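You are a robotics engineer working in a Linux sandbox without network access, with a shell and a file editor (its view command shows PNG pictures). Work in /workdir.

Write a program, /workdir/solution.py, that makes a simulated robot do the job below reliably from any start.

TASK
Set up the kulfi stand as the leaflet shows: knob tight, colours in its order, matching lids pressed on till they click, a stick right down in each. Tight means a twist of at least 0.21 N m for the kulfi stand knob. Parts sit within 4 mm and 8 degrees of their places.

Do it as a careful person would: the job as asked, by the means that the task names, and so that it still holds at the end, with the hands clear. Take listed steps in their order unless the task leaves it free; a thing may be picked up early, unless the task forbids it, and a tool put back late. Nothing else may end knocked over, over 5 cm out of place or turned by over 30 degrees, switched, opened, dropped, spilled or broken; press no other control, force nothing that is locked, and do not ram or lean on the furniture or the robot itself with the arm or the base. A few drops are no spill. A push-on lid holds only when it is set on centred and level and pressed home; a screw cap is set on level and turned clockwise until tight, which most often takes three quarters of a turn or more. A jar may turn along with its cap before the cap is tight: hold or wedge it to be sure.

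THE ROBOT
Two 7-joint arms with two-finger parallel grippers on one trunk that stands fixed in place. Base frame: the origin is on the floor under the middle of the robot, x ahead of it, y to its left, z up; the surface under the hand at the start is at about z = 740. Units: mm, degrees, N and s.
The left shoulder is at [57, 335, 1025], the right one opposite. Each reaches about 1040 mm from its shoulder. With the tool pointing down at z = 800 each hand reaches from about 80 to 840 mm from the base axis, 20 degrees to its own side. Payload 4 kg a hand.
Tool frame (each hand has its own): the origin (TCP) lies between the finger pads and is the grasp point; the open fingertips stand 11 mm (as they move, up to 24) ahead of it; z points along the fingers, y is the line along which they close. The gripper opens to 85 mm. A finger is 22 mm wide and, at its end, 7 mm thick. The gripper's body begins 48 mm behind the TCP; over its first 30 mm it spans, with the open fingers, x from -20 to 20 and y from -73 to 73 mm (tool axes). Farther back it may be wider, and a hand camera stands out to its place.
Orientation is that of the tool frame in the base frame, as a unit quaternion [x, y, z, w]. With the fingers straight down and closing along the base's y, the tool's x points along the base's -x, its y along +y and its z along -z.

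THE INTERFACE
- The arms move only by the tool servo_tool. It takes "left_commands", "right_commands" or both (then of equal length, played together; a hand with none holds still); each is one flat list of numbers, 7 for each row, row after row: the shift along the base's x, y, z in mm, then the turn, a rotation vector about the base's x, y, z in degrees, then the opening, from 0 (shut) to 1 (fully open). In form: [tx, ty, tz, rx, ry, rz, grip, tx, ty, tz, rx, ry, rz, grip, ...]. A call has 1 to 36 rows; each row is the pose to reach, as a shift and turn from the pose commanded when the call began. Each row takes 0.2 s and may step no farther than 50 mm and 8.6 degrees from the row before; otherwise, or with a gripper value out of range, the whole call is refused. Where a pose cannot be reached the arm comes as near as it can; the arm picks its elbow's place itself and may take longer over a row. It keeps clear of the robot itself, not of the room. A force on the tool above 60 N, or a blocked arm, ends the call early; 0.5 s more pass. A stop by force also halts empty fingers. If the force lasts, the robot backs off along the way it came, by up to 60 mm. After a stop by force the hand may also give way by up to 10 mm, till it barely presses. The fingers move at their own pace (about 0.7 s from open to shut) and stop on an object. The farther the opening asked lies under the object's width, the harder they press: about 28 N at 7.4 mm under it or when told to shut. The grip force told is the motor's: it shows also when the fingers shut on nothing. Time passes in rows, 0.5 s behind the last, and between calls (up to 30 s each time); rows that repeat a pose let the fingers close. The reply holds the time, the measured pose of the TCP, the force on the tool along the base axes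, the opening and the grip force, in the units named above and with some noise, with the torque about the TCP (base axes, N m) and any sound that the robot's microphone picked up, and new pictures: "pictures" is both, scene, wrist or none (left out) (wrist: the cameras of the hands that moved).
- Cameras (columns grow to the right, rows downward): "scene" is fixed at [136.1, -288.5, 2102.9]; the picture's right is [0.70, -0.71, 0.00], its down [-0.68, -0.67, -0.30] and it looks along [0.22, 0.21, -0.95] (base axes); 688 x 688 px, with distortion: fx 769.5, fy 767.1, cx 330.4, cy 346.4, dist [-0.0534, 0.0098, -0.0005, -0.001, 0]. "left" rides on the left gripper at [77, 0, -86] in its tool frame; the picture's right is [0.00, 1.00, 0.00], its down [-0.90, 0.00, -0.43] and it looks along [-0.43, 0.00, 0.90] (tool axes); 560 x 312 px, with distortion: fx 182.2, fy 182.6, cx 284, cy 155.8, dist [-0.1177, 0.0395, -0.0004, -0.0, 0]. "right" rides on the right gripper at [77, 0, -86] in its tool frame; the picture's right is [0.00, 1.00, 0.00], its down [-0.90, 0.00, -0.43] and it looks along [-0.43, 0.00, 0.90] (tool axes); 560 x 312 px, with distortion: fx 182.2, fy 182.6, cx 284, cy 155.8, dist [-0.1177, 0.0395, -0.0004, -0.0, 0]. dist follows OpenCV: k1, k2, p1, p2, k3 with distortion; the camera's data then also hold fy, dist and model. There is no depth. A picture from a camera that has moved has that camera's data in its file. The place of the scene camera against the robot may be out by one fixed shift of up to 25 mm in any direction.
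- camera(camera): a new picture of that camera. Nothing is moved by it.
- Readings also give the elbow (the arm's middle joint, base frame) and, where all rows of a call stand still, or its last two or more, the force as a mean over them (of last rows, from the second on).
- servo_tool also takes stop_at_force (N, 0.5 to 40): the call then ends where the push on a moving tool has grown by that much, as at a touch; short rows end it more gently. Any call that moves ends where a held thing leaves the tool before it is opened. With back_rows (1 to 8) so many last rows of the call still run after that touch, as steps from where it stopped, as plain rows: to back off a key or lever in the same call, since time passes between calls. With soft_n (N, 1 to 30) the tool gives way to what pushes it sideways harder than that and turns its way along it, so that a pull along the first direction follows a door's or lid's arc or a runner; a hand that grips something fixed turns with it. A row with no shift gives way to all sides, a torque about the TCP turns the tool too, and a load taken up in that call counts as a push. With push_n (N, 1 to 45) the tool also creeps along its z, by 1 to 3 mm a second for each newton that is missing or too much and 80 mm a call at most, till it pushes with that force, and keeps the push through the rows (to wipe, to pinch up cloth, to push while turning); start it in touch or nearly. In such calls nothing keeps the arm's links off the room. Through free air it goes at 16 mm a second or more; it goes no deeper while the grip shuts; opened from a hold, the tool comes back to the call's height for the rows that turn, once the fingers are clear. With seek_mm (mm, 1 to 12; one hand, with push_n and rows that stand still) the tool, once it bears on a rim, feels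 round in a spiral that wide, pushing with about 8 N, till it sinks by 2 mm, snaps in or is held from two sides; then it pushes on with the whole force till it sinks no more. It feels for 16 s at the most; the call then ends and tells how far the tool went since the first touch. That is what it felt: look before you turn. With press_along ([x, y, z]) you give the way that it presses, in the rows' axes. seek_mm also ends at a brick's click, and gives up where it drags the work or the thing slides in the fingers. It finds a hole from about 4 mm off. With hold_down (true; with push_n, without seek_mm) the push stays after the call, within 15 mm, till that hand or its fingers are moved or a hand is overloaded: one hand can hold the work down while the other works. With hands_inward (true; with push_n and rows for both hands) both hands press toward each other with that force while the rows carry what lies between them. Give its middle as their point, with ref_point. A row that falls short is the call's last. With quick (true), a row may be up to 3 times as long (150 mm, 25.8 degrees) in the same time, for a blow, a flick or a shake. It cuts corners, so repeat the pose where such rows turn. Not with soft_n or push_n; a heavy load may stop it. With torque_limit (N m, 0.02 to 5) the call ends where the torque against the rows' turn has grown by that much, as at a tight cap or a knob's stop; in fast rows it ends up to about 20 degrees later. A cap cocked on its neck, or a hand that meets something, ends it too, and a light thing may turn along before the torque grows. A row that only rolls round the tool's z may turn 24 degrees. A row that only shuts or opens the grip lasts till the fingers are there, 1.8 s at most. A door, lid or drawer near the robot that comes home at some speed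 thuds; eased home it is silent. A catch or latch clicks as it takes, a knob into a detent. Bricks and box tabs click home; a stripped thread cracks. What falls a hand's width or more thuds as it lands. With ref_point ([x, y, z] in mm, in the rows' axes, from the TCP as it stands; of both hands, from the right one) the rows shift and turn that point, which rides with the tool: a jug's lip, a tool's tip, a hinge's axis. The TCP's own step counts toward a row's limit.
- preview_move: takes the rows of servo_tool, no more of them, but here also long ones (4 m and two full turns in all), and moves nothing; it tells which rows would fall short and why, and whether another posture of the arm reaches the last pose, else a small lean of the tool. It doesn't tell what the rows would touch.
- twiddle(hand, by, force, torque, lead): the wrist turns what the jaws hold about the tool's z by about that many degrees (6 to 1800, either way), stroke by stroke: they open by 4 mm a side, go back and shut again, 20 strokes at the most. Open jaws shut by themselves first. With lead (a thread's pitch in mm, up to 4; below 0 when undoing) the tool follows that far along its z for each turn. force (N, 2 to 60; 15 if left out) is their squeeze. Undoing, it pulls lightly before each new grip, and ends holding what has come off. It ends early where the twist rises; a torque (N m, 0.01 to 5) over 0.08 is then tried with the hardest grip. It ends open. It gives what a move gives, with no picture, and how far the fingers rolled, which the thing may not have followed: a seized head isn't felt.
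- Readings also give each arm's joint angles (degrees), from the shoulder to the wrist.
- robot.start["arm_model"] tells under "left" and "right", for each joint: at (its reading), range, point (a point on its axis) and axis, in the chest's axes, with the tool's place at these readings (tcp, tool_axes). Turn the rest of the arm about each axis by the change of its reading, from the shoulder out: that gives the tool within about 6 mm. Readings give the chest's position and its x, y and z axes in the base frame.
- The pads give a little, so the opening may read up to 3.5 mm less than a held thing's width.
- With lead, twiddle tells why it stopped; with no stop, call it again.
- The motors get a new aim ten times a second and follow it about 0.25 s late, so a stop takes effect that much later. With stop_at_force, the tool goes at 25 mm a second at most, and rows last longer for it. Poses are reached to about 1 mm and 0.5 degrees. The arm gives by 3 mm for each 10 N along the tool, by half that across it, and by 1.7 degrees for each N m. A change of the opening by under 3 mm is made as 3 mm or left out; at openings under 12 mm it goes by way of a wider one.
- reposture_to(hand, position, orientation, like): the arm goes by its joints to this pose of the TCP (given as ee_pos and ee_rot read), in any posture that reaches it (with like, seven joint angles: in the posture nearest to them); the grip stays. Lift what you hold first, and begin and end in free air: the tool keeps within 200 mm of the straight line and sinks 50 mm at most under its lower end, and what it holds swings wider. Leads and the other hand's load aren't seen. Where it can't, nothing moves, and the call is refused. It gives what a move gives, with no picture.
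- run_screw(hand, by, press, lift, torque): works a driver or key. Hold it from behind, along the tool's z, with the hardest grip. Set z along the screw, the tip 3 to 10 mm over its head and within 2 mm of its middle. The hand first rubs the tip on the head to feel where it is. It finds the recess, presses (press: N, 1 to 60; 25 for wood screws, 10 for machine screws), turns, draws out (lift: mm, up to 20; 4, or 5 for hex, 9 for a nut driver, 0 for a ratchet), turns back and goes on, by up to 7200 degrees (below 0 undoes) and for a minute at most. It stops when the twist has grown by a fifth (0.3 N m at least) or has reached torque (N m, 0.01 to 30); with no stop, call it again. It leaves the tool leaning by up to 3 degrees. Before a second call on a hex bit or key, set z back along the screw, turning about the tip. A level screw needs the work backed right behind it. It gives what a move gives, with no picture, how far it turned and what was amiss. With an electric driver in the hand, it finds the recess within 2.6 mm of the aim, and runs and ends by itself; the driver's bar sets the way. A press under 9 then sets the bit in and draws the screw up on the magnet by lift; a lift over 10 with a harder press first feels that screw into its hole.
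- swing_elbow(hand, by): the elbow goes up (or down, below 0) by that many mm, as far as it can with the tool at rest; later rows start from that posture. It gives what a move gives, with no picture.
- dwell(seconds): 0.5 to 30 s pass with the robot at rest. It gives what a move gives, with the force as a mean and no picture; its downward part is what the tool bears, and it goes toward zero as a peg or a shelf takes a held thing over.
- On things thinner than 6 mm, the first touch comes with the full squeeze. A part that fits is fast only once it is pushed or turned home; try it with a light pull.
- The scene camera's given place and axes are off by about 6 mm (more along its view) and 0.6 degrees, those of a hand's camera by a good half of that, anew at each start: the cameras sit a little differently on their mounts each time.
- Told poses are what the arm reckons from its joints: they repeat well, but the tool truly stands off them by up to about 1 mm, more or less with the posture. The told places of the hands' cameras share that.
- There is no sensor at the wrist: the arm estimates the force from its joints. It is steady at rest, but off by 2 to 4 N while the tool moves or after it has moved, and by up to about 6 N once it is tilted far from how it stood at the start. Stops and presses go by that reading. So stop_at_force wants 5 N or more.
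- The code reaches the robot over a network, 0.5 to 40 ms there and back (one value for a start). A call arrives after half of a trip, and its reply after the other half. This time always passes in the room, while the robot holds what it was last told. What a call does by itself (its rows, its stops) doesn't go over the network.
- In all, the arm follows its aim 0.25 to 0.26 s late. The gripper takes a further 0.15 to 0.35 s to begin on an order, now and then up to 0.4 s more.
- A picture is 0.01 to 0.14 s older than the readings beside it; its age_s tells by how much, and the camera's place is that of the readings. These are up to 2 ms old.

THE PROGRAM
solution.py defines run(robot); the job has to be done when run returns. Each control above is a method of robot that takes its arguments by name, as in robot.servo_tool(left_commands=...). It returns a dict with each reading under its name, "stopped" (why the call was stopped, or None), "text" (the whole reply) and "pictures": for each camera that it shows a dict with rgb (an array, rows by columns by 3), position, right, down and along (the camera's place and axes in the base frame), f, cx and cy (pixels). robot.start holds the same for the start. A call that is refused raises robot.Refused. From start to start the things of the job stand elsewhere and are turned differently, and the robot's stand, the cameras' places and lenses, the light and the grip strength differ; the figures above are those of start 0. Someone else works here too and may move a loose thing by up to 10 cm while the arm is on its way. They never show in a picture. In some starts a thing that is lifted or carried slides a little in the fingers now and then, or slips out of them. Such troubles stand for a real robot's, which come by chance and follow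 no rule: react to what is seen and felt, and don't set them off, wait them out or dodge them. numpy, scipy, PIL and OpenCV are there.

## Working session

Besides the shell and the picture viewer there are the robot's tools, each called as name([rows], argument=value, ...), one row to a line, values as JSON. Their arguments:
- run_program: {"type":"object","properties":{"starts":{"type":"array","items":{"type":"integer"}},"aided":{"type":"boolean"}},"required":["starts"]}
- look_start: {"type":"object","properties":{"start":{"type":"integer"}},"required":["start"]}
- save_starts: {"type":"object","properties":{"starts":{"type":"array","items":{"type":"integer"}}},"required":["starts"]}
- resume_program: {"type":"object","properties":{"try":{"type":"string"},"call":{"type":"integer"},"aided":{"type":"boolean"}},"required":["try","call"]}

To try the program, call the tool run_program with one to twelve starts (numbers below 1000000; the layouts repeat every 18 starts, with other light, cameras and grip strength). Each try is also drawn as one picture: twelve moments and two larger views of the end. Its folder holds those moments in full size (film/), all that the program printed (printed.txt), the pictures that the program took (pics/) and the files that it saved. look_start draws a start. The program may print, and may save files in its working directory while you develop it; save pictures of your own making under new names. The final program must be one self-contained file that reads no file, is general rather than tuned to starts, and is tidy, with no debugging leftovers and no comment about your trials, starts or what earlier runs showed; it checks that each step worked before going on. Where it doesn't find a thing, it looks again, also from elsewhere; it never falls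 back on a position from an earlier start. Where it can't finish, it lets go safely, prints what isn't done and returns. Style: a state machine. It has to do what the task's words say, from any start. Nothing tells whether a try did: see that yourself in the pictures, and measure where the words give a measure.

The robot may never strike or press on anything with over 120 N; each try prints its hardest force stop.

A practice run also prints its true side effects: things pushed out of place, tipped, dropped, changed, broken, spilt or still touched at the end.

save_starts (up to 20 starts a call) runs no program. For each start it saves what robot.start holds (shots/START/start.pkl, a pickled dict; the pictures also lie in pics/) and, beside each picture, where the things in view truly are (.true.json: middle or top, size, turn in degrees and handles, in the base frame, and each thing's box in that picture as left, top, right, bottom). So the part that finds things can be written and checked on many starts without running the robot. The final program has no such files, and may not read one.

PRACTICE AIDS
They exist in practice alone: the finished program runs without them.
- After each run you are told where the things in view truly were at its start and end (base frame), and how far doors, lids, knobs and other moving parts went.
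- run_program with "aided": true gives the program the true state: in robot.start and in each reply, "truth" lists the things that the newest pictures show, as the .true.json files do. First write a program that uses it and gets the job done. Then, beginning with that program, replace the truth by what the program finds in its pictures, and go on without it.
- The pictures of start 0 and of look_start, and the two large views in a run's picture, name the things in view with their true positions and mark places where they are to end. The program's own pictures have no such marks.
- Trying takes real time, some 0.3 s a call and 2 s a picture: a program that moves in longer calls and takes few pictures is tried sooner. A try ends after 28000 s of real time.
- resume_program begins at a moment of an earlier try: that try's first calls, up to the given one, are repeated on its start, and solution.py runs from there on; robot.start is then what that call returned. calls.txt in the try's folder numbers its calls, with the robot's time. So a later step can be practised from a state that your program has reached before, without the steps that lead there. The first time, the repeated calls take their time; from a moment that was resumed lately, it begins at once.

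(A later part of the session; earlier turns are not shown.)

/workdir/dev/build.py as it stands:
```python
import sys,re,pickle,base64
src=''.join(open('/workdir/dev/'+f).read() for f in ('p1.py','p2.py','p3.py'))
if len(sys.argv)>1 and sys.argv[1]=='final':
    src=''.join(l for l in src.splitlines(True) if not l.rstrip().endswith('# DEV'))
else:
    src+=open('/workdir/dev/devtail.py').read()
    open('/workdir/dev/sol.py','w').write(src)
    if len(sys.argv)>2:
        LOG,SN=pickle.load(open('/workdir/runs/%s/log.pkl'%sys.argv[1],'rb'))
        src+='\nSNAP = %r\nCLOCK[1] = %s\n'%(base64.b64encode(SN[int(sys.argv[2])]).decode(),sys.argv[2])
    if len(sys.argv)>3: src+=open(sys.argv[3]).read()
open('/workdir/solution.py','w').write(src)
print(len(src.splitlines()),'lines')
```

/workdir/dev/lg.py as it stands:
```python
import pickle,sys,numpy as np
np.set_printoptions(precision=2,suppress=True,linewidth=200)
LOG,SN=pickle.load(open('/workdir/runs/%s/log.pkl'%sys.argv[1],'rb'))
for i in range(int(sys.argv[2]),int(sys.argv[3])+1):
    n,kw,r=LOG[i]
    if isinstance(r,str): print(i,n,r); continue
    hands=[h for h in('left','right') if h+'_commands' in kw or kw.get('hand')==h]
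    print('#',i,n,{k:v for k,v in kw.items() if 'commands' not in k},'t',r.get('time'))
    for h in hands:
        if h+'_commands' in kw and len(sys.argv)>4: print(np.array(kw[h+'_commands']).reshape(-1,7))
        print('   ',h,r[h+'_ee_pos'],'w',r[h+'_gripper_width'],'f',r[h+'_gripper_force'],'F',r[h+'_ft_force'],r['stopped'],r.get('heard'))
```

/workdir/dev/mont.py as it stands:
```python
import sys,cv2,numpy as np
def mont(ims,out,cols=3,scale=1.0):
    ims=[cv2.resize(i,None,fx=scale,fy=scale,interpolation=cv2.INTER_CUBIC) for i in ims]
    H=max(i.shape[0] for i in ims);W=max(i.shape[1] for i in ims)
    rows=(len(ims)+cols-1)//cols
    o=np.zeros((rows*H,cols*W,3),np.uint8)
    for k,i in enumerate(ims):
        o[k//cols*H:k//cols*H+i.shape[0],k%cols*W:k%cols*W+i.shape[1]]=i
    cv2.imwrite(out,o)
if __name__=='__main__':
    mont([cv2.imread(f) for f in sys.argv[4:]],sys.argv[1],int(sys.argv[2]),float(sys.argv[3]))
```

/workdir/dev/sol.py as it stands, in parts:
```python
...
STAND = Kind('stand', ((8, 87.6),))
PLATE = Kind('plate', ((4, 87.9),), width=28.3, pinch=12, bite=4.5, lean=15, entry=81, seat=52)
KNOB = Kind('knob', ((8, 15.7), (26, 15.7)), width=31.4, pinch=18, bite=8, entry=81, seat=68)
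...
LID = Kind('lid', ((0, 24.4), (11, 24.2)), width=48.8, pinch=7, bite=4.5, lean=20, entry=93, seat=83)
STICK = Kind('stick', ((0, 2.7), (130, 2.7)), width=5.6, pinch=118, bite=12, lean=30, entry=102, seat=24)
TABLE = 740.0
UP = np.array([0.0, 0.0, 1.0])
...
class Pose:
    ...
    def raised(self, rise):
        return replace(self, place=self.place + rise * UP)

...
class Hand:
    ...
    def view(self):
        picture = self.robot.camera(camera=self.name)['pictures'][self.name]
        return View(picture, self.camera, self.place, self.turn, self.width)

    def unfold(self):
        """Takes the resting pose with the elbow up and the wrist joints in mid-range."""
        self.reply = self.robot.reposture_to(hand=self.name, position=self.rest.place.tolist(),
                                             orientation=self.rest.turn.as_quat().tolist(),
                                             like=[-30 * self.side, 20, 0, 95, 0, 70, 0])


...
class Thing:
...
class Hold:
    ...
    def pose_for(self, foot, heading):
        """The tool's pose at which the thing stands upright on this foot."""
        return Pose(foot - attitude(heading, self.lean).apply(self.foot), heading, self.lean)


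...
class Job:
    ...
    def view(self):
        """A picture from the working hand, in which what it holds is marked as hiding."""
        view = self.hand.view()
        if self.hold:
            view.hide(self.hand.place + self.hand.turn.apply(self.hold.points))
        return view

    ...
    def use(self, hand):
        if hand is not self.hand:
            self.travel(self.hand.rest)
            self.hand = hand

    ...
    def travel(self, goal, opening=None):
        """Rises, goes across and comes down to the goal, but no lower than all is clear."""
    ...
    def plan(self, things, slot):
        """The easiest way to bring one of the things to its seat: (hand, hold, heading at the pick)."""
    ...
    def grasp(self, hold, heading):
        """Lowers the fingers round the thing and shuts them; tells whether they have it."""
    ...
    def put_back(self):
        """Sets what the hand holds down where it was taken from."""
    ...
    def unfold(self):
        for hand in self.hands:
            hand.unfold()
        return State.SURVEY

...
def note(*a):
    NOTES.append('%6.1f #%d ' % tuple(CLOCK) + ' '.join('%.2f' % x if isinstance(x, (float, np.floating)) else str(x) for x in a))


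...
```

View /workdir/v/a.png

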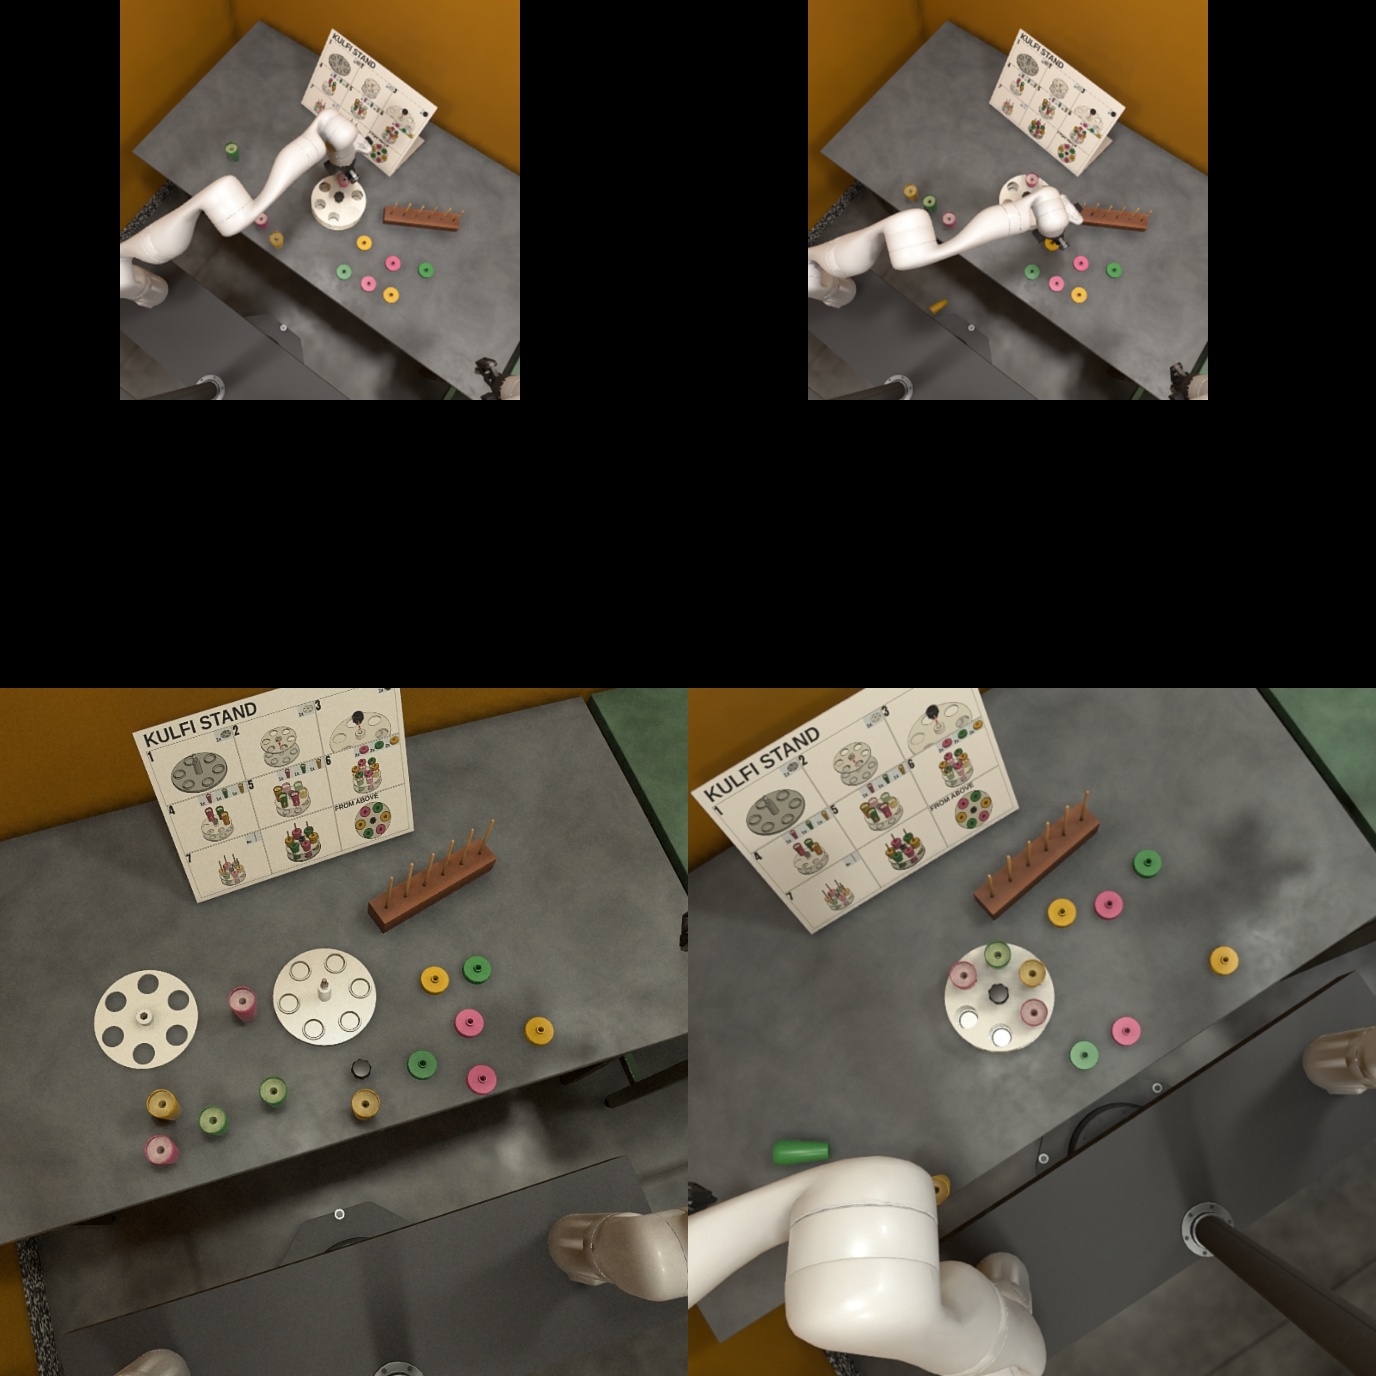

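```bash
cd /workdir/runs; python /workdir/dev/lg.py 015_start20 464 466 1 | head -24;  python /workdir/dev/lg.py 015_start20 254 256; python /workdir/dev/lg.py 015_start25 146 148;  python /workdir/dev/lg.py 015_start23 131 133; python /workdir/dev/lg.py 015_start23 192 194; cat 015_start20/printed.txt | tail -40 | cut -c1-400
```

```text
# 464 servo_tool {} t 725.5
[[0. 0. 0. 0. 0. 0. 0.]]
    right [738.3, -351.8, 882.0] w 5.1 f 31.5 F [-0.2, -1.2, -0.8] None None
# 465 camera {'camera': 'right'} t None
# 466 servo_tool {} t 726.8
[[   0.      0.     12.24   -0.04   -0.01   -0.02    0.  ]
 [   0.      0.     36.71   -0.04   -0.01   -0.02    0.  ]
 [   0.      0.     67.3    -0.04   -0.01   -0.02    0.  ]
 [   0.      0.     91.77   -0.04   -0.01   -0.02    0.  ]
 [   0.      0.    104.     -0.04   -0.01   -0.02    0.  ]
 [   0.      0.    104.     -0.04   -0.01   -0.02    0.  ]
 [  -8.08   10.78  107.71   -0.04   -0.01   -0.02    0.  ]
 [ -24.25   32.33  115.11   -0.04   -0.01   -0.02    0.  ]
 [ -44.46   59.27  124.37   -0.04   -0.01   -0.02    0.  ]
 [ -64.67   86.21  133.63   -0.04   -0.01   -0.02    0.  ]
 [ -84.87  113.16  142.89   -0.04   -0.01   -0.02    0.  ]
 [-101.04  134.71  150.3    -0.04   -0.01   -0.02    0.  ]
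 [-109.12  145.49  154.     -0.04   -0.01   -0.02    0.  ]
 [-109.12  145.49  154.     -0.04   -0.01   -0.02    0.  ]]
    right [738.2, -352.0, 979.2] w 0.0 f 27.1 F [0.1, -0.9, -0.4] stopped in row 5 (right hand): the held thing left the tool; the commanded pose is now the measured one None
# 254 servo_tool {} t 441.6
    left [445.1, -307.2, 769.9] w 47.4 f 33.5 F [-1.6, -1.1, 1.5] None None
# 255 camera {'camera': 'left'} t None
# 256 servo_tool {} t 442.8
    left [445.1, -306.9, 840.1] w 27.2 f 1.8 F [1.1, -0.9, -1.0] stopped in row 4 (left hand): the held thing left the tool; the commanded pose is now the measured one None
# 146 servo_tool {} t 285.1
    right [408.0, 105.5, 828.1] w 40.8 f 35.0 F [0.7, -1.0, 2.3] None None
# 147 camera {'camera': 'right'} t None
# 148 servo_tool {} t 286.6
    right [407.6, 104.9, 930.6] w 0.0 f 23.8 F [1.6, 0.3, 1.5] stopped in row 5 (right hand): the held thing left the tool; the commanded pose is now the measured one None
# 131 servo_tool {} t 276.2
    left [378.7, 240.6, 827.4] w 41.8 f 40.1 F [0.4, 1.7, 0.0] None None
# 132 camera {'camera': 'left'} t None
# 133 servo_tool {} t 278.0
    left [381.6, 235.2, 940.0] w 29.2 f 1.3 F [-0.4, -1.8, -0.1] stopped in row 7 (left hand): the held thing left the tool; the commanded pose is now the measured one thud
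# 192 servo_tool {} t 369.4
    left [396.3, 467.7, 827.6] w 40.7 f 39.2 F [-0.5, 0.8, 1.2] None None
# 193 camera {'camera': 'left'} t None
# 194 servo_tool {} t 371.0
    left [396.1, 467.1, 939.7] w 29.9 f 0.1 F [1.0, 0.4, 0.5] stopped in row 6 (left hand): the held thing left the tool; the commanded pose is now the measured one None
76 plate: the plate did not go down on the post
443 lids: the lid slipped out of the fingers
727 sticks: the stick slipped out of the fingers
743 sticks: the part is not in sight
761 sticks: the part is not in sight
779 sticks: the part is not in sight
797 sticks: the part is not in sight
801 not done: stick 4
```

```bash
cd /workdir/runs; ls 015_start24/pics | grep png | tail -32 | tr '\n' ' '; python - <<'E'
import pickle
for s in (19,23,24):
    LOG,SN=pickle.load(open('/workdir/runs/015_start%d/log.pkl'%s,'rb'))
    last=None
    for i,(n,kw,r) in enumerate(LOG):
        if isinstance(r,str) or n!='camera': continue
        l=[(t['name'],t['centre'],t['size'],t['yaw'],t['tilt']) for t in r['truth'] if t['tilt']>20 and 'leaf' not in t['name']]
        if l and l!=last: print(s,i,r['taken'],l); last=l
E
```

```text
107_left.png 161_left.png 163_left.png 166_left.png 170_scene.png 173_right.png 175_right.png 178_left.png 180_left.png 183_left.png 185_left.png 187_scene.png 190_right.png 192_right.png 195_left.png 197_left.png 200_left.png 202_left.png 204_scene.png 207_right.png 209_right.png 212_left.png 214_left.png 217_left.png 219_left.png 221_scene.png 224_right.png 226_right.png 229_left.png 231_left.png 233_left.png 236_left.png 19 133  [('filled kulfi mould', [482.0, 155.0, 758.0], [42.0, 42.0, 85.0], 14.0, 84)]
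23 196  [('filled kulfi mould', [412.0, 489.0, 758.0], [42.0, 42.0, 85.0], 145.0, 84)]
24 140  [('filled kulfi mould', [636.0, 114.0, 758.0], [42.0, 42.0, 85.0], -70.0, 84)]
```

```bash
cd /workdir/runs; python /workdir/dev/mont.py /workdir/v/a.png 2 1.3 015_start24/pics/{166_left,178_left,180_left,183_left,185_left,175_right}.png
```

```text
(no output)
```

View /workdir/v/a.png

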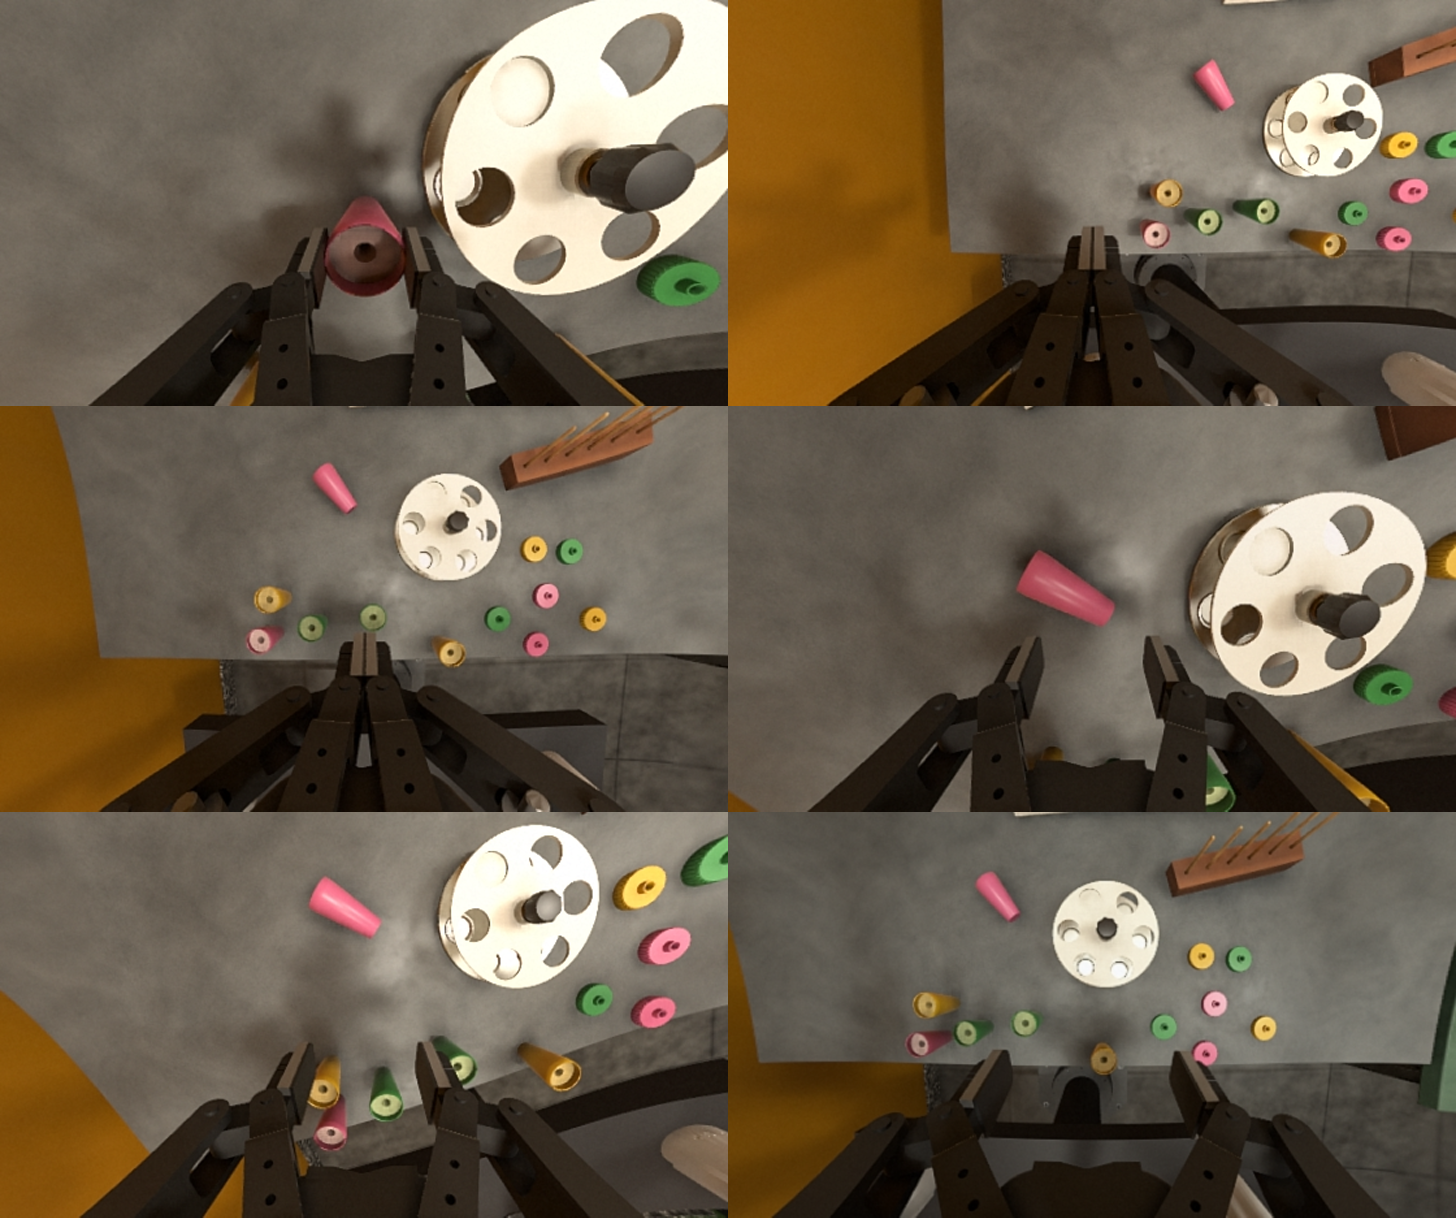

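```bash
cd /workdir/dev; cat > x1.py <<'E'

BITE = 31
MOULD = replace(MOULD, bite=BITE)


def truth_things(job):
    r = job.robot.camera(camera='scene')
    out = []
    for t in r['truth']:
        k = {'filled kulfi mould': MOULD, 'holed kulfi plate': PLATE, 'kulfi stand knob': KNOB, 'kulfi stick': STICK}.get(t['name'])
        if 'lid' in t['name']: k = LID
        if t['name'] == 'kulfi stand': job.stand = Thing(STAND, 'light', np.array([*t['centre'][:2], TABLE]))
        if k:
            th = Thing(k, 'pink', np.array([*t['centre'][:2], t['foot_top_z'][0]])); th.tilt = t['tilt']; out.append(th)
            if t['tilt'] > 5: note('TILTED', t)
    return out


def probe(job):
    job.unfold()
    job.loose = truth_things(job)
    tried = Counter()
    for k in range(12):
        ms = [t for t in job.loose if t.kind is MOULD and t.tilt < 5 and t.foot[2] > 735]
        if not ms: break
        th = ms[k % len(ms)]
        try:
            hand, hold, heading = job.plan([th], 0)
            job.use(hand)
            job.travel(hold.pose_for(th.foot, heading).raised(BITE + 12), 60)
            if not job.grasp(hold, heading): note('MISS'); continue
            job.travel(job.hold.pose_for(job.stand.foot + 140 * UP, heading))
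            hand.view()
            job.put_back()
            note('LIFT', k, 'ok')
        except Trouble as e:
            note('LIFT', k, e, job.hand.place, 'from', th.foot)
            job.travel(job.hand.rest, 85)
            job.robot.dwell(seconds=3)
            job.loose = truth_things(job)
Job.run = probe
E
python build.py; cat sol.py x1.py > ../solution.py
```

```text
1342 lines
```

run_program(starts=[19,20,23,24,25,28,29,30], aided=true)

```text
start 19: the program ran to its end; ended at 277 s after 123 calls; force stops 0; side effects: none; picture: runs/016_start19/film.png
truly, at the start (base frame, mm): kulfi stand middle [576.0, 39.0, 780.0], turned -95.0 degrees; holed kulfi plate middle [674.0, 364.0, 748.0], turned 9.0 degrees; filled kulfi mould middle [487.0, 317.0, 782.0], turned -163.0 degrees; kulfi stick middle [720.0, -71.0, 813.0], turned -76.0 degrees; filled kulfi mould middle [779.0, 57.0, 782.0], turned -166.0 degrees; kulfi stick middle [732.0, -110.0, 813.0], turned -76.0 degrees; filled kulfi mould middle [420.0, 312.0, 782.0], turned -169.0 degrees; kulfi stick middle [740.0, -149.0, 813.0], turned -76.0 degrees; filled kulfi mould middle [440.0, 404.0, 782.0], turned -18.0 degrees; kulfi stick middle [752.0, -188.0, 813.0], turned -76.0 degrees; filled kulfi mould middle [521.0, 201.0, 782.0], turned -128.0 degrees; kulfi stick middle [761.0, -227.0, 813.0], turned -76.0 degrees; filled kulfi mould middle [434.0, 163.0, 782.0], turned -3.0 degrees; kulfi stick middle [769.0, -265.0, 813.0], turned -76.0 degrees; kulfi stand knob middle [408.0, -47.0, 753.0], turned -126.0 degrees; kulfi mould lid middle [448.0, -268.0, 749.0], turned -164.0 degrees
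truly, at the end (base frame, mm): kulfi stand middle [576.0, 39.0, 780.0], turned -95.0 degrees; holed kulfi plate middle [674.0, 364.0, 748.0], turned 9.0 degrees; filled kulfi mould middle [517.0, 294.0, 758.0], turned -174.0 degrees; kulfi stick middle [720.0, -71.0, 813.0], turned -76.0 degrees; filled kulfi mould middle [774.0, 57.0, 782.0], turned -158.0 degrees; kulfi stick middle [732.0, -110.0, 813.0], turned -76.0 degrees; filled kulfi mould middle [420.0, 312.0, 782.0], turned -169.0 degrees; kulfi stick middle [740.0, -149.0, 813.0], turned -76.0 degrees; filled kulfi mould middle [439.0, 403.0, 782.0], turned -17.0 degrees; kulfi stick middle [752.0, -188.0, 813.0], turned -76.0 degrees; filled kulfi mould middle [520.0, 201.0, 782.0], turned -127.0 degrees; kulfi stick middle [761.0, -227.0, 813.0], turned -76.0 degrees; filled kulfi mould middle [453.0, 191.0, 758.0], turned -28.0 degrees; kulfi stick middle [769.0, -265.0, 813.0], turned -76.0 degrees; kulfi stand knob middle [408.0, -47.0, 753.0], turned -126.0 degrees; kulfi mould lid middle [448.0, -268.0, 749.0], turned -164.0 degrees

start 20: the program ran to its end; ended at 285 s after 119 calls; force stops 0; side effects: ku mould is still touched; picture: runs/016_start20/film.png
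truly, at the start (base frame, mm): kulfi stand middle [603.0, -18.0, 780.0], turned -90.0 degrees; holed kulfi plate middle [718.0, 204.0, 748.0], turned 176.0 degrees; filled kulfi mould middle [414.0, 174.0, 782.0], turned -176.0 degrees; kulfi stick middle [681.0, -160.0, 813.0], turned -72.0 degrees; filled kulfi mould middle [533.0, 205.0, 782.0], turned -89.0 degrees; kulfi stick middle [696.0, -198.0, 813.0], turned -72.0 degrees; filled kulfi mould middle [491.0, 385.0, 782.0], turned -24.0 degrees; kulfi stick middle [706.0, -236.0, 813.0], turned -72.0 degrees; filled kulfi mould middle [464.0, 72.0, 782.0], turned 143.0 degrees; kulfi stick middle [720.0, -274.0, 813.0], turned -72.0 degrees; filled kulfi mould middle [418.0, -80.0, 782.0], turned 93.0 degrees; kulfi stick middle [733.0, -312.0, 813.0], turned -72.0 degrees; filled kulfi mould middle [387.0, -215.0, 782.0], turned -147.0 degrees; kulfi stick middle [743.0, -350.0, 813.0], turned -72.0 degrees; kulfi stand knob middle [475.0, -99.0, 753.0], turned -80.0 degrees; kulfi mould lid middle [450.0, -313.0, 749.0], turned -73.0 degrees
truly, at the end (base frame, mm): kulfi stand middle [603.0, -18.0, 780.0], turned -89.0 degrees; holed kulfi plate middle [718.0, 204.0, 748.0], turned 176.0 degrees; filled kulfi mould middle [411.0, 172.0, 782.0], turned -176.0 degrees; kulfi stick middle [681.0, -160.0, 813.0], turned -72.0 degrees; filled kulfi mould middle [531.0, 202.0, 782.0], turned -88.0 degrees; kulfi stick middle [696.0, -198.0, 813.0], turned -72.0 degrees; filled kulfi mould middle [439.0, 369.0, 758.0], turned -65.0 degrees; kulfi stick middle [706.0, -236.0, 813.0], turned -72.0 degrees; filled kulfi mould middle [565.0, -22.0, 768.0], turned -154.0 degrees; kulfi stick middle [720.0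, -274.0, 813.0], turned -72.0 degrees; filled kulfi mould middle [192.0, -19.0, 80.0], turned 138.0 degrees; kulfi stick middle [733.0, -312.0, 813.0], turned -72.0 degrees; filled kulfi mould middle [385.0, -215.0, 782.0], turned -147.0 degrees; kulfi stick middle [743.0, -350.0, 813.0], turned -72.0 degrees; kulfi stand knob middle [475.0, -99.0, 753.0], turned -80.0 degrees; kulfi mould lid middle [450.0, -313.0, 749.0], turned -73.0 degrees

start 23: the program ran to its end; ended at 283 s after 124 calls; force stops 0; side effects: none; picture: runs/016_start23/film.png
truly, at the start (base frame, mm): kulfi stand middle [446.0, 80.0, 780.0], turned -91.0 degrees; holed kulfi plate middle [568.0, 344.0, 748.0], turned 172.0 degrees; filled kulfi mould middle [321.0, 328.0, 782.0], turned 3.0 degrees; kulfi stick middle [599.0, -1.0, 813.0], turned -81.0 degrees; filled kulfi mould middle [397.0, 469.0, 782.0], turned 118.0 degrees; kulfi stick middle [607.0, -40.0, 813.0], turned -81.0 degrees; filled kulfi mould middle [389.0, 353.0, 782.0], turned 88.0 degrees; kulfi stick middle [611.0, -80.0, 813.0], turned -81.0 degrees; filled kulfi mould middle [246.0, 327.0, 782.0], turned -90.0 degrees; kulfi stick middle [619.0, -120.0, 813.0], turned -81.0 degrees; filled kulfi mould middle [380.0, 241.0, 782.0], turned -56.0 degrees; kulfi stick middle [625.0, -159.0, 813.0], turned -81.0 degrees; filled kulfi mould middle [273.0, 188.0, 782.0], turned -136.0 degrees; kulfi stick middle [630.0, -198.0, 813.0], turned -81.0 degrees; kulfi stand knob middle [264.0, 117.0, 753.0], turned 157.0 degrees; kulfi mould lid middle [301.0, -274.0, 749.0], turned 122.0 degrees
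truly, at the end (base frame, mm): kulfi stand middle [446.0, 80.0, 780.0], turned -91.0 degrees; holed kulfi plate middle [568.0, 344.0, 748.0], turned 172.0 degrees; filled kulfi mould middle [323.0, 329.0, 782.0], turned 4.0 degrees; kulfi stick middle [599.0, -1.0, 813.0], turned -81.0 degrees; filled kulfi mould middle [396.0, 469.0, 782.0], turned 118.0 degrees; kulfi stick middle [607.0, -40.0, 813.0], turned -81.0 degrees; filled kulfi mould middle [389.0, 353.0, 782.0], turned 88.0 degrees; kulfi stick middle [611.0, -80.0, 813.0], turned -81.0 degrees; filled kulfi mould middle [246.0, 327.0, 782.0], turned -90.0 degrees; kulfi stick middle [619.0, -120.0, 813.0], turned -81.0 degrees; filled kulfi mould middle [378.0, 241.0, 782.0], turned -56.0 degrees; kulfi stick middle [625.0, -159.0, 813.0], turned -81.0 degrees; filled kulfi mould middle [273.0, 188.0, 782.0], turned -136.0 degrees; kulfi stick middle [630.0, -198.0, 813.0], turned -81.0 degrees; kulfi stand knob middle [264.0, 117.0, 753.0], turned 157.0 degrees; kulfi mould lid middle [301.0, -274.0, 749.0], turned 122.0 degrees

start 24: the program ran to its end; ended at 272 s after 123 calls; force stops 0; side effects: none; picture: runs/016_start24/film.png
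truly, at the start (base frame, mm): kulfi stand middle [563.0, -74.0, 780.0], turned -94.0 degrees; holed kulfi plate middle [613.0, 226.0, 748.0], turned -136.0 degrees; filled kulfi mould middle [355.0, -76.0, 782.0], turned -96.0 degrees; kulfi stick middle [675.0, -219.0, 813.0], turned -74.0 degrees; filled kulfi mould middle [398.0, 149.0, 782.0], turned 69.0 degrees; kulfi stick middle [688.0, -258.0, 813.0], turned -74.0 degrees; filled kulfi mould middle [378.0, 235.0, 782.0], turned -11.0 degrees; kulfi stick middle [697.0, -296.0, 813.0], turned -74.0 degrees; filled kulfi mould middle [444.0, 217.0, 782.0], turned -90.0 degrees; kulfi stick middle [710.0, -335.0, 813.0], turned -74.0 degrees; filled kulfi mould middle [415.0, 51.0, 782.0], turned -109.0 degrees; kulfi stick middle [720.0, -374.0, 813.0], turned -74.0 degrees; filled kulfi mould middle [569.0, 59.0, 782.0], turned -89.0 degrees; kulfi stick middle [729.0, -412.0, 813.0], turned -74.0 degrees; kulfi stand knob middle [421.0, -93.0, 753.0], turned -143.0 degrees; kulfi mould lid middle [398.0, -400.0, 749.0], turned 105.0 degrees
truly, at the end (base frame, mm): kulfi stand middle [563.0, -74.0, 780.0], turned -94.0 degrees; holed kulfi plate middle [613.0, 226.0, 748.0], turned -136.0 degrees; filled kulfi mould middle [355.0, -77.0, 782.0], turned -101.0 degrees; kulfi stick middle [675.0, -219.0, 813.0], turned -74.0 degrees; filled kulfi mould middle [397.0, 148.0, 782.0], turned 69.0 degrees; kulfi stick middle [688.0, -258.0, 813.0], turned -74.0 degrees; filled kulfi mould middle [377.0, 236.0, 782.0], turned -15.0 degrees; kulfi stick middle [697.0, -296.0, 813.0], turned -74.0 degrees; filled kulfi mould middle [444.0, 217.0, 782.0], turned -90.0 degrees; kulfi stick middle [710.0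, -335.0, 813.0], turned -74.0 degrees; filled kulfi mould middle [413.0, 48.0, 782.0], turned -109.0 degrees; kulfi stick middle [720.0, -374.0, 813.0], turned -74.0 degrees; filled kulfi mould middle [567.0, 59.0, 782.0], turned -89.0 degrees; kulfi stick middle [729.0, -412.0, 813.0], turned -74.0 degrees; kulfi stand knob middle [421.0, -93.0, 753.0], turned -143.0 degrees; kulfi mould lid middle [398.0, -400.0, 749.0], turned 105.0 degrees

start 25: the program ran to its end; ended at 277 s after 120 calls; force stops 0; side effects: none; picture: runs/016_start25/film.png
truly, at the start (base frame, mm): kulfi stand middle [625.0, 29.0, 780.0], turned -91.0 degrees; holed kulfi plate middle [698.0, 335.0, 748.0], turned 84.0 degrees; filled kulfi mould middle [408.0, 106.0, 782.0], turned 22.0 degrees; kulfi stick middle [697.0, -132.0, 813.0], turned -61.0 degrees; filled kulfi mould middle [563.0, 414.0, 782.0], turned -180.0 degrees; kulfi stick middle [718.0, -167.0, 813.0], turned -61.0 degrees; filled kulfi mould middle [431.0, 184.0, 782.0], turned -113.0 degrees; kulfi stick middle [736.0, -202.0, 813.0], turned -61.0 degrees; filled kulfi mould middle [431.0, 341.0, 782.0], turned 163.0 degrees; kulfi stick middle [757.0, -237.0, 813.0], turned -61.0 degrees; filled kulfi mould middle [439.0, 269.0, 782.0], turned 39.0 degrees; kulfi stick middle [776.0, -271.0, 813.0], turned -61.0 degrees; filled kulfi mould middle [573.0, 170.0, 782.0], turned -83.0 degrees; kulfi stick middle [794.0, -307.0, 813.0], turned -61.0 degrees; kulfi stand knob middle [420.0, -4.0, 753.0], turned 107.0 degrees; kulfi mould lid middle [485.0, -274.0, 749.0], turned -58.0 degrees
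truly, at the end (base frame, mm): kulfi stand middle [625.0, 29.0, 780.0], turned -91.0 degrees; holed kulfi plate middle [698.0, 335.0, 748.0], turned 84.0 degrees; filled kulfi mould middle [408.0, 104.0, 782.0], turned 22.0 degrees; kulfi stick middle [697.0, -132.0, 813.0], turned -61.0 degrees; filled kulfi mould middle [550.0, 377.0, 758.0], turned 160.0 degrees; kulfi stick middle [718.0, -167.0, 813.0], turned -61.0 degrees; filled kulfi mould middle [429.0, 183.0, 782.0], turned -114.0 degrees; kulfi stick middle [736.0, -202.0, 813.0], turned -61.0 degrees; filled kulfi mould middle [431.0, 341.0, 782.0], turned 167.0 degrees; kulfi stick middle [757.0, -237.0, 813.0], turned -61.0 degrees; filled kulfi mould middle [438.0, 267.0, 782.0], turned 32.0 degrees; kulfi stick middle [776.0, -271.0, 813.0], turned -61.0 degrees; filled kulfi mould middle [660.0, -29.0, 765.0], turned -140.0 degrees; kulfi stick middle [794.0, -307.0, 813.0], turned -61.0 degrees; kulfi stand knob middle [420.0, -4.0, 753.0], turned 107.0 degrees; kulfi mould lid middle [485.0, -274.0, 749.0], turned -58.0 degrees

start 28: the program ran to its end; ended at 267 s after 119 calls; force stops 0; side effects: none; picture: runs/016_start28/film.png
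truly, at the start (base frame, mm): kulfi stand middle [562.0, -52.0, 780.0], turned -89.0 degrees; holed kulfi plate middle [675.0, 164.0, 748.0], turned -92.0 degrees; filled kulfi mould middle [354.0, 19.0, 782.0], turned -90.0 degrees; kulfi stick middle [643.0, -259.0, 813.0], turned -81.0 degrees; filled kulfi mould middle [502.0, 134.0, 782.0], turned -103.0 degrees; kulfi stick middle [651.0, -298.0, 813.0], turned -81.0 degrees; filled kulfi mould middle [488.0, 240.0, 782.0], turned 144.0 degrees; kulfi stick middle [656.0, -338.0, 813.0], turned -81.0 degrees; filled kulfi mould middle [462.0, 318.0, 782.0], turned -13.0 degrees; kulfi stick middle [664.0, -377.0, 813.0], turned -81.0 degrees; filled kulfi mould middle [397.0, -94.0, 782.0], turned -116.0 degrees; kulfi stick middle [670.0, -417.0, 813.0], turned -81.0 degrees; filled kulfi mould middle [431.0, 148.0, 782.0], turned 30.0 degrees; kulfi stick middle [675.0, -456.0, 813.0], turned -81.0 degrees; kulfi stand knob middle [420.0, 9.0, 753.0], turned -14.0 degrees; kulfi mould lid middle [384.0, -388.0, 749.0], turned 53.0 degrees
truly, at the end (base frame, mm): kulfi stand middle [562.0, -52.0, 780.0], turned -89.0 degrees; holed kulfi plate middle [675.0, 164.0, 748.0], turned -92.0 degrees; filled kulfi mould middle [351.0, 16.0, 782.0], turned -92.0 degrees; kulfi stick middle [643.0, -259.0, 813.0], turned -81.0 degrees; filled kulfi mould middle [413.0, -70.0, 758.0], turned 46.0 degrees; kulfi stick middle [651.0, -298.0, 813.0], turned -81.0 degrees; filled kulfi mould middle [435.0, 238.0, 758.0], turned 64.0 degrees; kulfi stick middle [656.0, -338.0, 813.0], turned -81.0 degrees; filled kulfi mould middle [506.0, 309.0, 758.0], turned -85.0 degrees; kulfi stick middle [664.0, -377.0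, 813.0], turned -81.0 degrees; filled kulfi mould middle [395.0, -97.0, 782.0], turned -115.0 degrees; kulfi stick middle [670.0, -417.0, 813.0], turned -81.0 degrees; filled kulfi mould middle [429.0, 148.0, 782.0], turned 29.0 degrees; kulfi stick middle [675.0, -456.0, 813.0], turned -81.0 degrees; kulfi stand knob middle [409.0, 14.0, 753.0], turned -55.0 degrees; kulfi mould lid middle [384.0, -388.0, 749.0], turned 53.0 degrees

start 29: the program ran to its end; ended at 278 s after 124 calls; force stops 0; side effects: ku mould on the floor; picture: runs/016_start29/film.png
truly, at the start (base frame, mm): kulfi stand middle [570.0, 80.0, 780.0], turned -90.0 degrees; holed kulfi plate middle [679.0, 381.0, 748.0], turned -179.0 degrees; filled kulfi mould middle [411.0, 130.0, 782.0], turned 71.0 degrees; kulfi stick middle [669.0, -95.0, 813.0], turned -83.0 degrees; filled kulfi mould middle [514.0, 328.0, 782.0], turned -106.0 degrees; kulfi stick middle [675.0, -135.0, 813.0], turned -83.0 degrees; filled kulfi mould middle [378.0, 465.0, 782.0], turned 24.0 degrees; kulfi stick middle [678.0, -175.0, 813.0], turned -83.0 degrees; filled kulfi mould middle [443.0, 392.0, 782.0], turned -71.0 degrees; kulfi stick middle [685.0, -215.0, 813.0], turned -83.0 degrees; filled kulfi mould middle [328.0, 289.0, 782.0], turned -56.0 degrees; kulfi stick middle [689.0, -254.0, 813.0], turned -83.0 degrees; filled kulfi mould middle [528.0, 237.0, 782.0], turned -95.0 degrees; kulfi stick middle [692.0, -294.0, 813.0], turned -83.0 degrees; kulfi stand knob middle [413.0, 38.0, 753.0], turned 121.0 degrees; kulfi mould lid middle [396.0, -249.0, 749.0], turned -170.0 degrees
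truly, at the end (base frame, mm): kulfi stand middle [570.0, 80.0, 780.0], turned -90.0 degrees; holed kulfi plate middle [679.0, 381.0, 748.0], turned -179.0 degrees; filled kulfi mould middle [410.0, 131.0, 782.0], turned 73.0 degrees; kulfi stick middle [669.0, -95.0, 813.0], turned -83.0 degrees; filled kulfi mould middle [513.0, 328.0, 782.0], turned -106.0 degrees; kulfi stick middle [675.0, -135.0, 813.0], turned -83.0 degrees; filled kulfi mould middle [378.0, 466.0, 782.0], turned 24.0 degrees; kulfi stick middle [678.0, -175.0, 813.0], turned -83.0 degrees; filled kulfi mould middle [443.0, 392.0, 782.0], turned -71.0 degrees; kulfi stick middle [685.0, -215.0, 813.0], turned -83.0 degrees; kulfi stick middle [689.0, -254.0, 813.0], turned -83.0 degrees; filled kulfi mould middle [529.0, 238.0, 782.0], turned -96.0 degrees; kulfi stick middle [692.0, -294.0, 813.0], turned -83.0 degrees; kulfi stand knob middle [413.0, 38.0, 753.0], turned 121.0 degrees; kulfi mould lid middle [396.0, -249.0, 749.0], turned -170.0 degrees; kulfi mould lid middle [395.0, -31.0, 749.0], turned -88.0 degrees

start 30: the program ran to its end; ended at 280 s after 123 calls; force stops 0; side effects: none; picture: runs/016_start30/film.png
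truly, at the start (base frame, mm): kulfi stand middle [516.0, -40.0, 780.0], turned -95.0 degrees; holed kulfi plate middle [565.0, 188.0, 748.0], turned 22.0 degrees; filled kulfi mould middle [337.0, 41.0, 782.0], turned -45.0 degrees; kulfi stick middle [559.0, -284.0, 813.0], turned -59.0 degrees; filled kulfi mould middle [373.0, 145.0, 782.0], turned -32.0 degrees; kulfi stick middle [582.0, -318.0, 813.0], turned -59.0 degrees; filled kulfi mould middle [389.0, 248.0, 782.0], turned 122.0 degrees; kulfi stick middle [601.0, -352.0, 813.0], turned -59.0 degrees; filled kulfi mould middle [433.0, 360.0, 782.0], turned 129.0 degrees; kulfi stick middle [623.0, -386.0, 813.0], turned -59.0 degrees; filled kulfi mould middle [313.0, 287.0, 782.0], turned 167.0 degrees; kulfi stick middle [644.0, -420.0, 813.0], turned -59.0 degrees; filled kulfi mould middle [282.0, -48.0, 782.0], turned 145.0 degrees; kulfi stick middle [663.0, -455.0, 813.0], turned -59.0 degrees; kulfi stand knob middle [355.0, -24.0, 753.0], turned 94.0 degrees; kulfi mould lid middle [345.0, -407.0, 749.0], turned 173.0 degrees
truly, at the end (base frame, mm): kulfi stand middle [516.0, -40.0, 780.0], turned -95.0 degrees; holed kulfi plate middle [565.0, 188.0, 748.0], turned 22.0 degrees; filled kulfi mould middle [336.0, 37.0, 782.0], turned -44.0 degrees; kulfi stick middle [559.0, -284.0, 813.0], turned -59.0 degrees; filled kulfi mould middle [371.0, 144.0, 782.0], turned -33.0 degrees; kulfi stick middle [582.0, -318.0, 813.0], turned -59.0 degrees; filled kulfi mould middle [388.0, 248.0, 782.0], turned 122.0 degrees; kulfi stick middle [601.0, -352.0, 813.0], turned -59.0 degrees; filled kulfi mould middle [433.0, 360.0, 782.0], turned 129.0 degrees; kulfi stick middle [623.0, -386.0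, 813.0], turned -59.0 degrees; filled kulfi mould middle [312.0, 284.0, 782.0], turned 168.0 degrees; kulfi stick middle [644.0, -420.0, 813.0], turned -59.0 degrees; filled kulfi mould middle [282.0, -48.0, 782.0], turned 145.0 degrees; kulfi stick middle [663.0, -455.0, 813.0], turned -59.0 degrees; kulfi stand knob middle [355.0, -24.0, 753.0], turned 94.0 degrees; kulfi mould lid middle [345.0, -407.0, 749.0], turned 173.0 degrees
```

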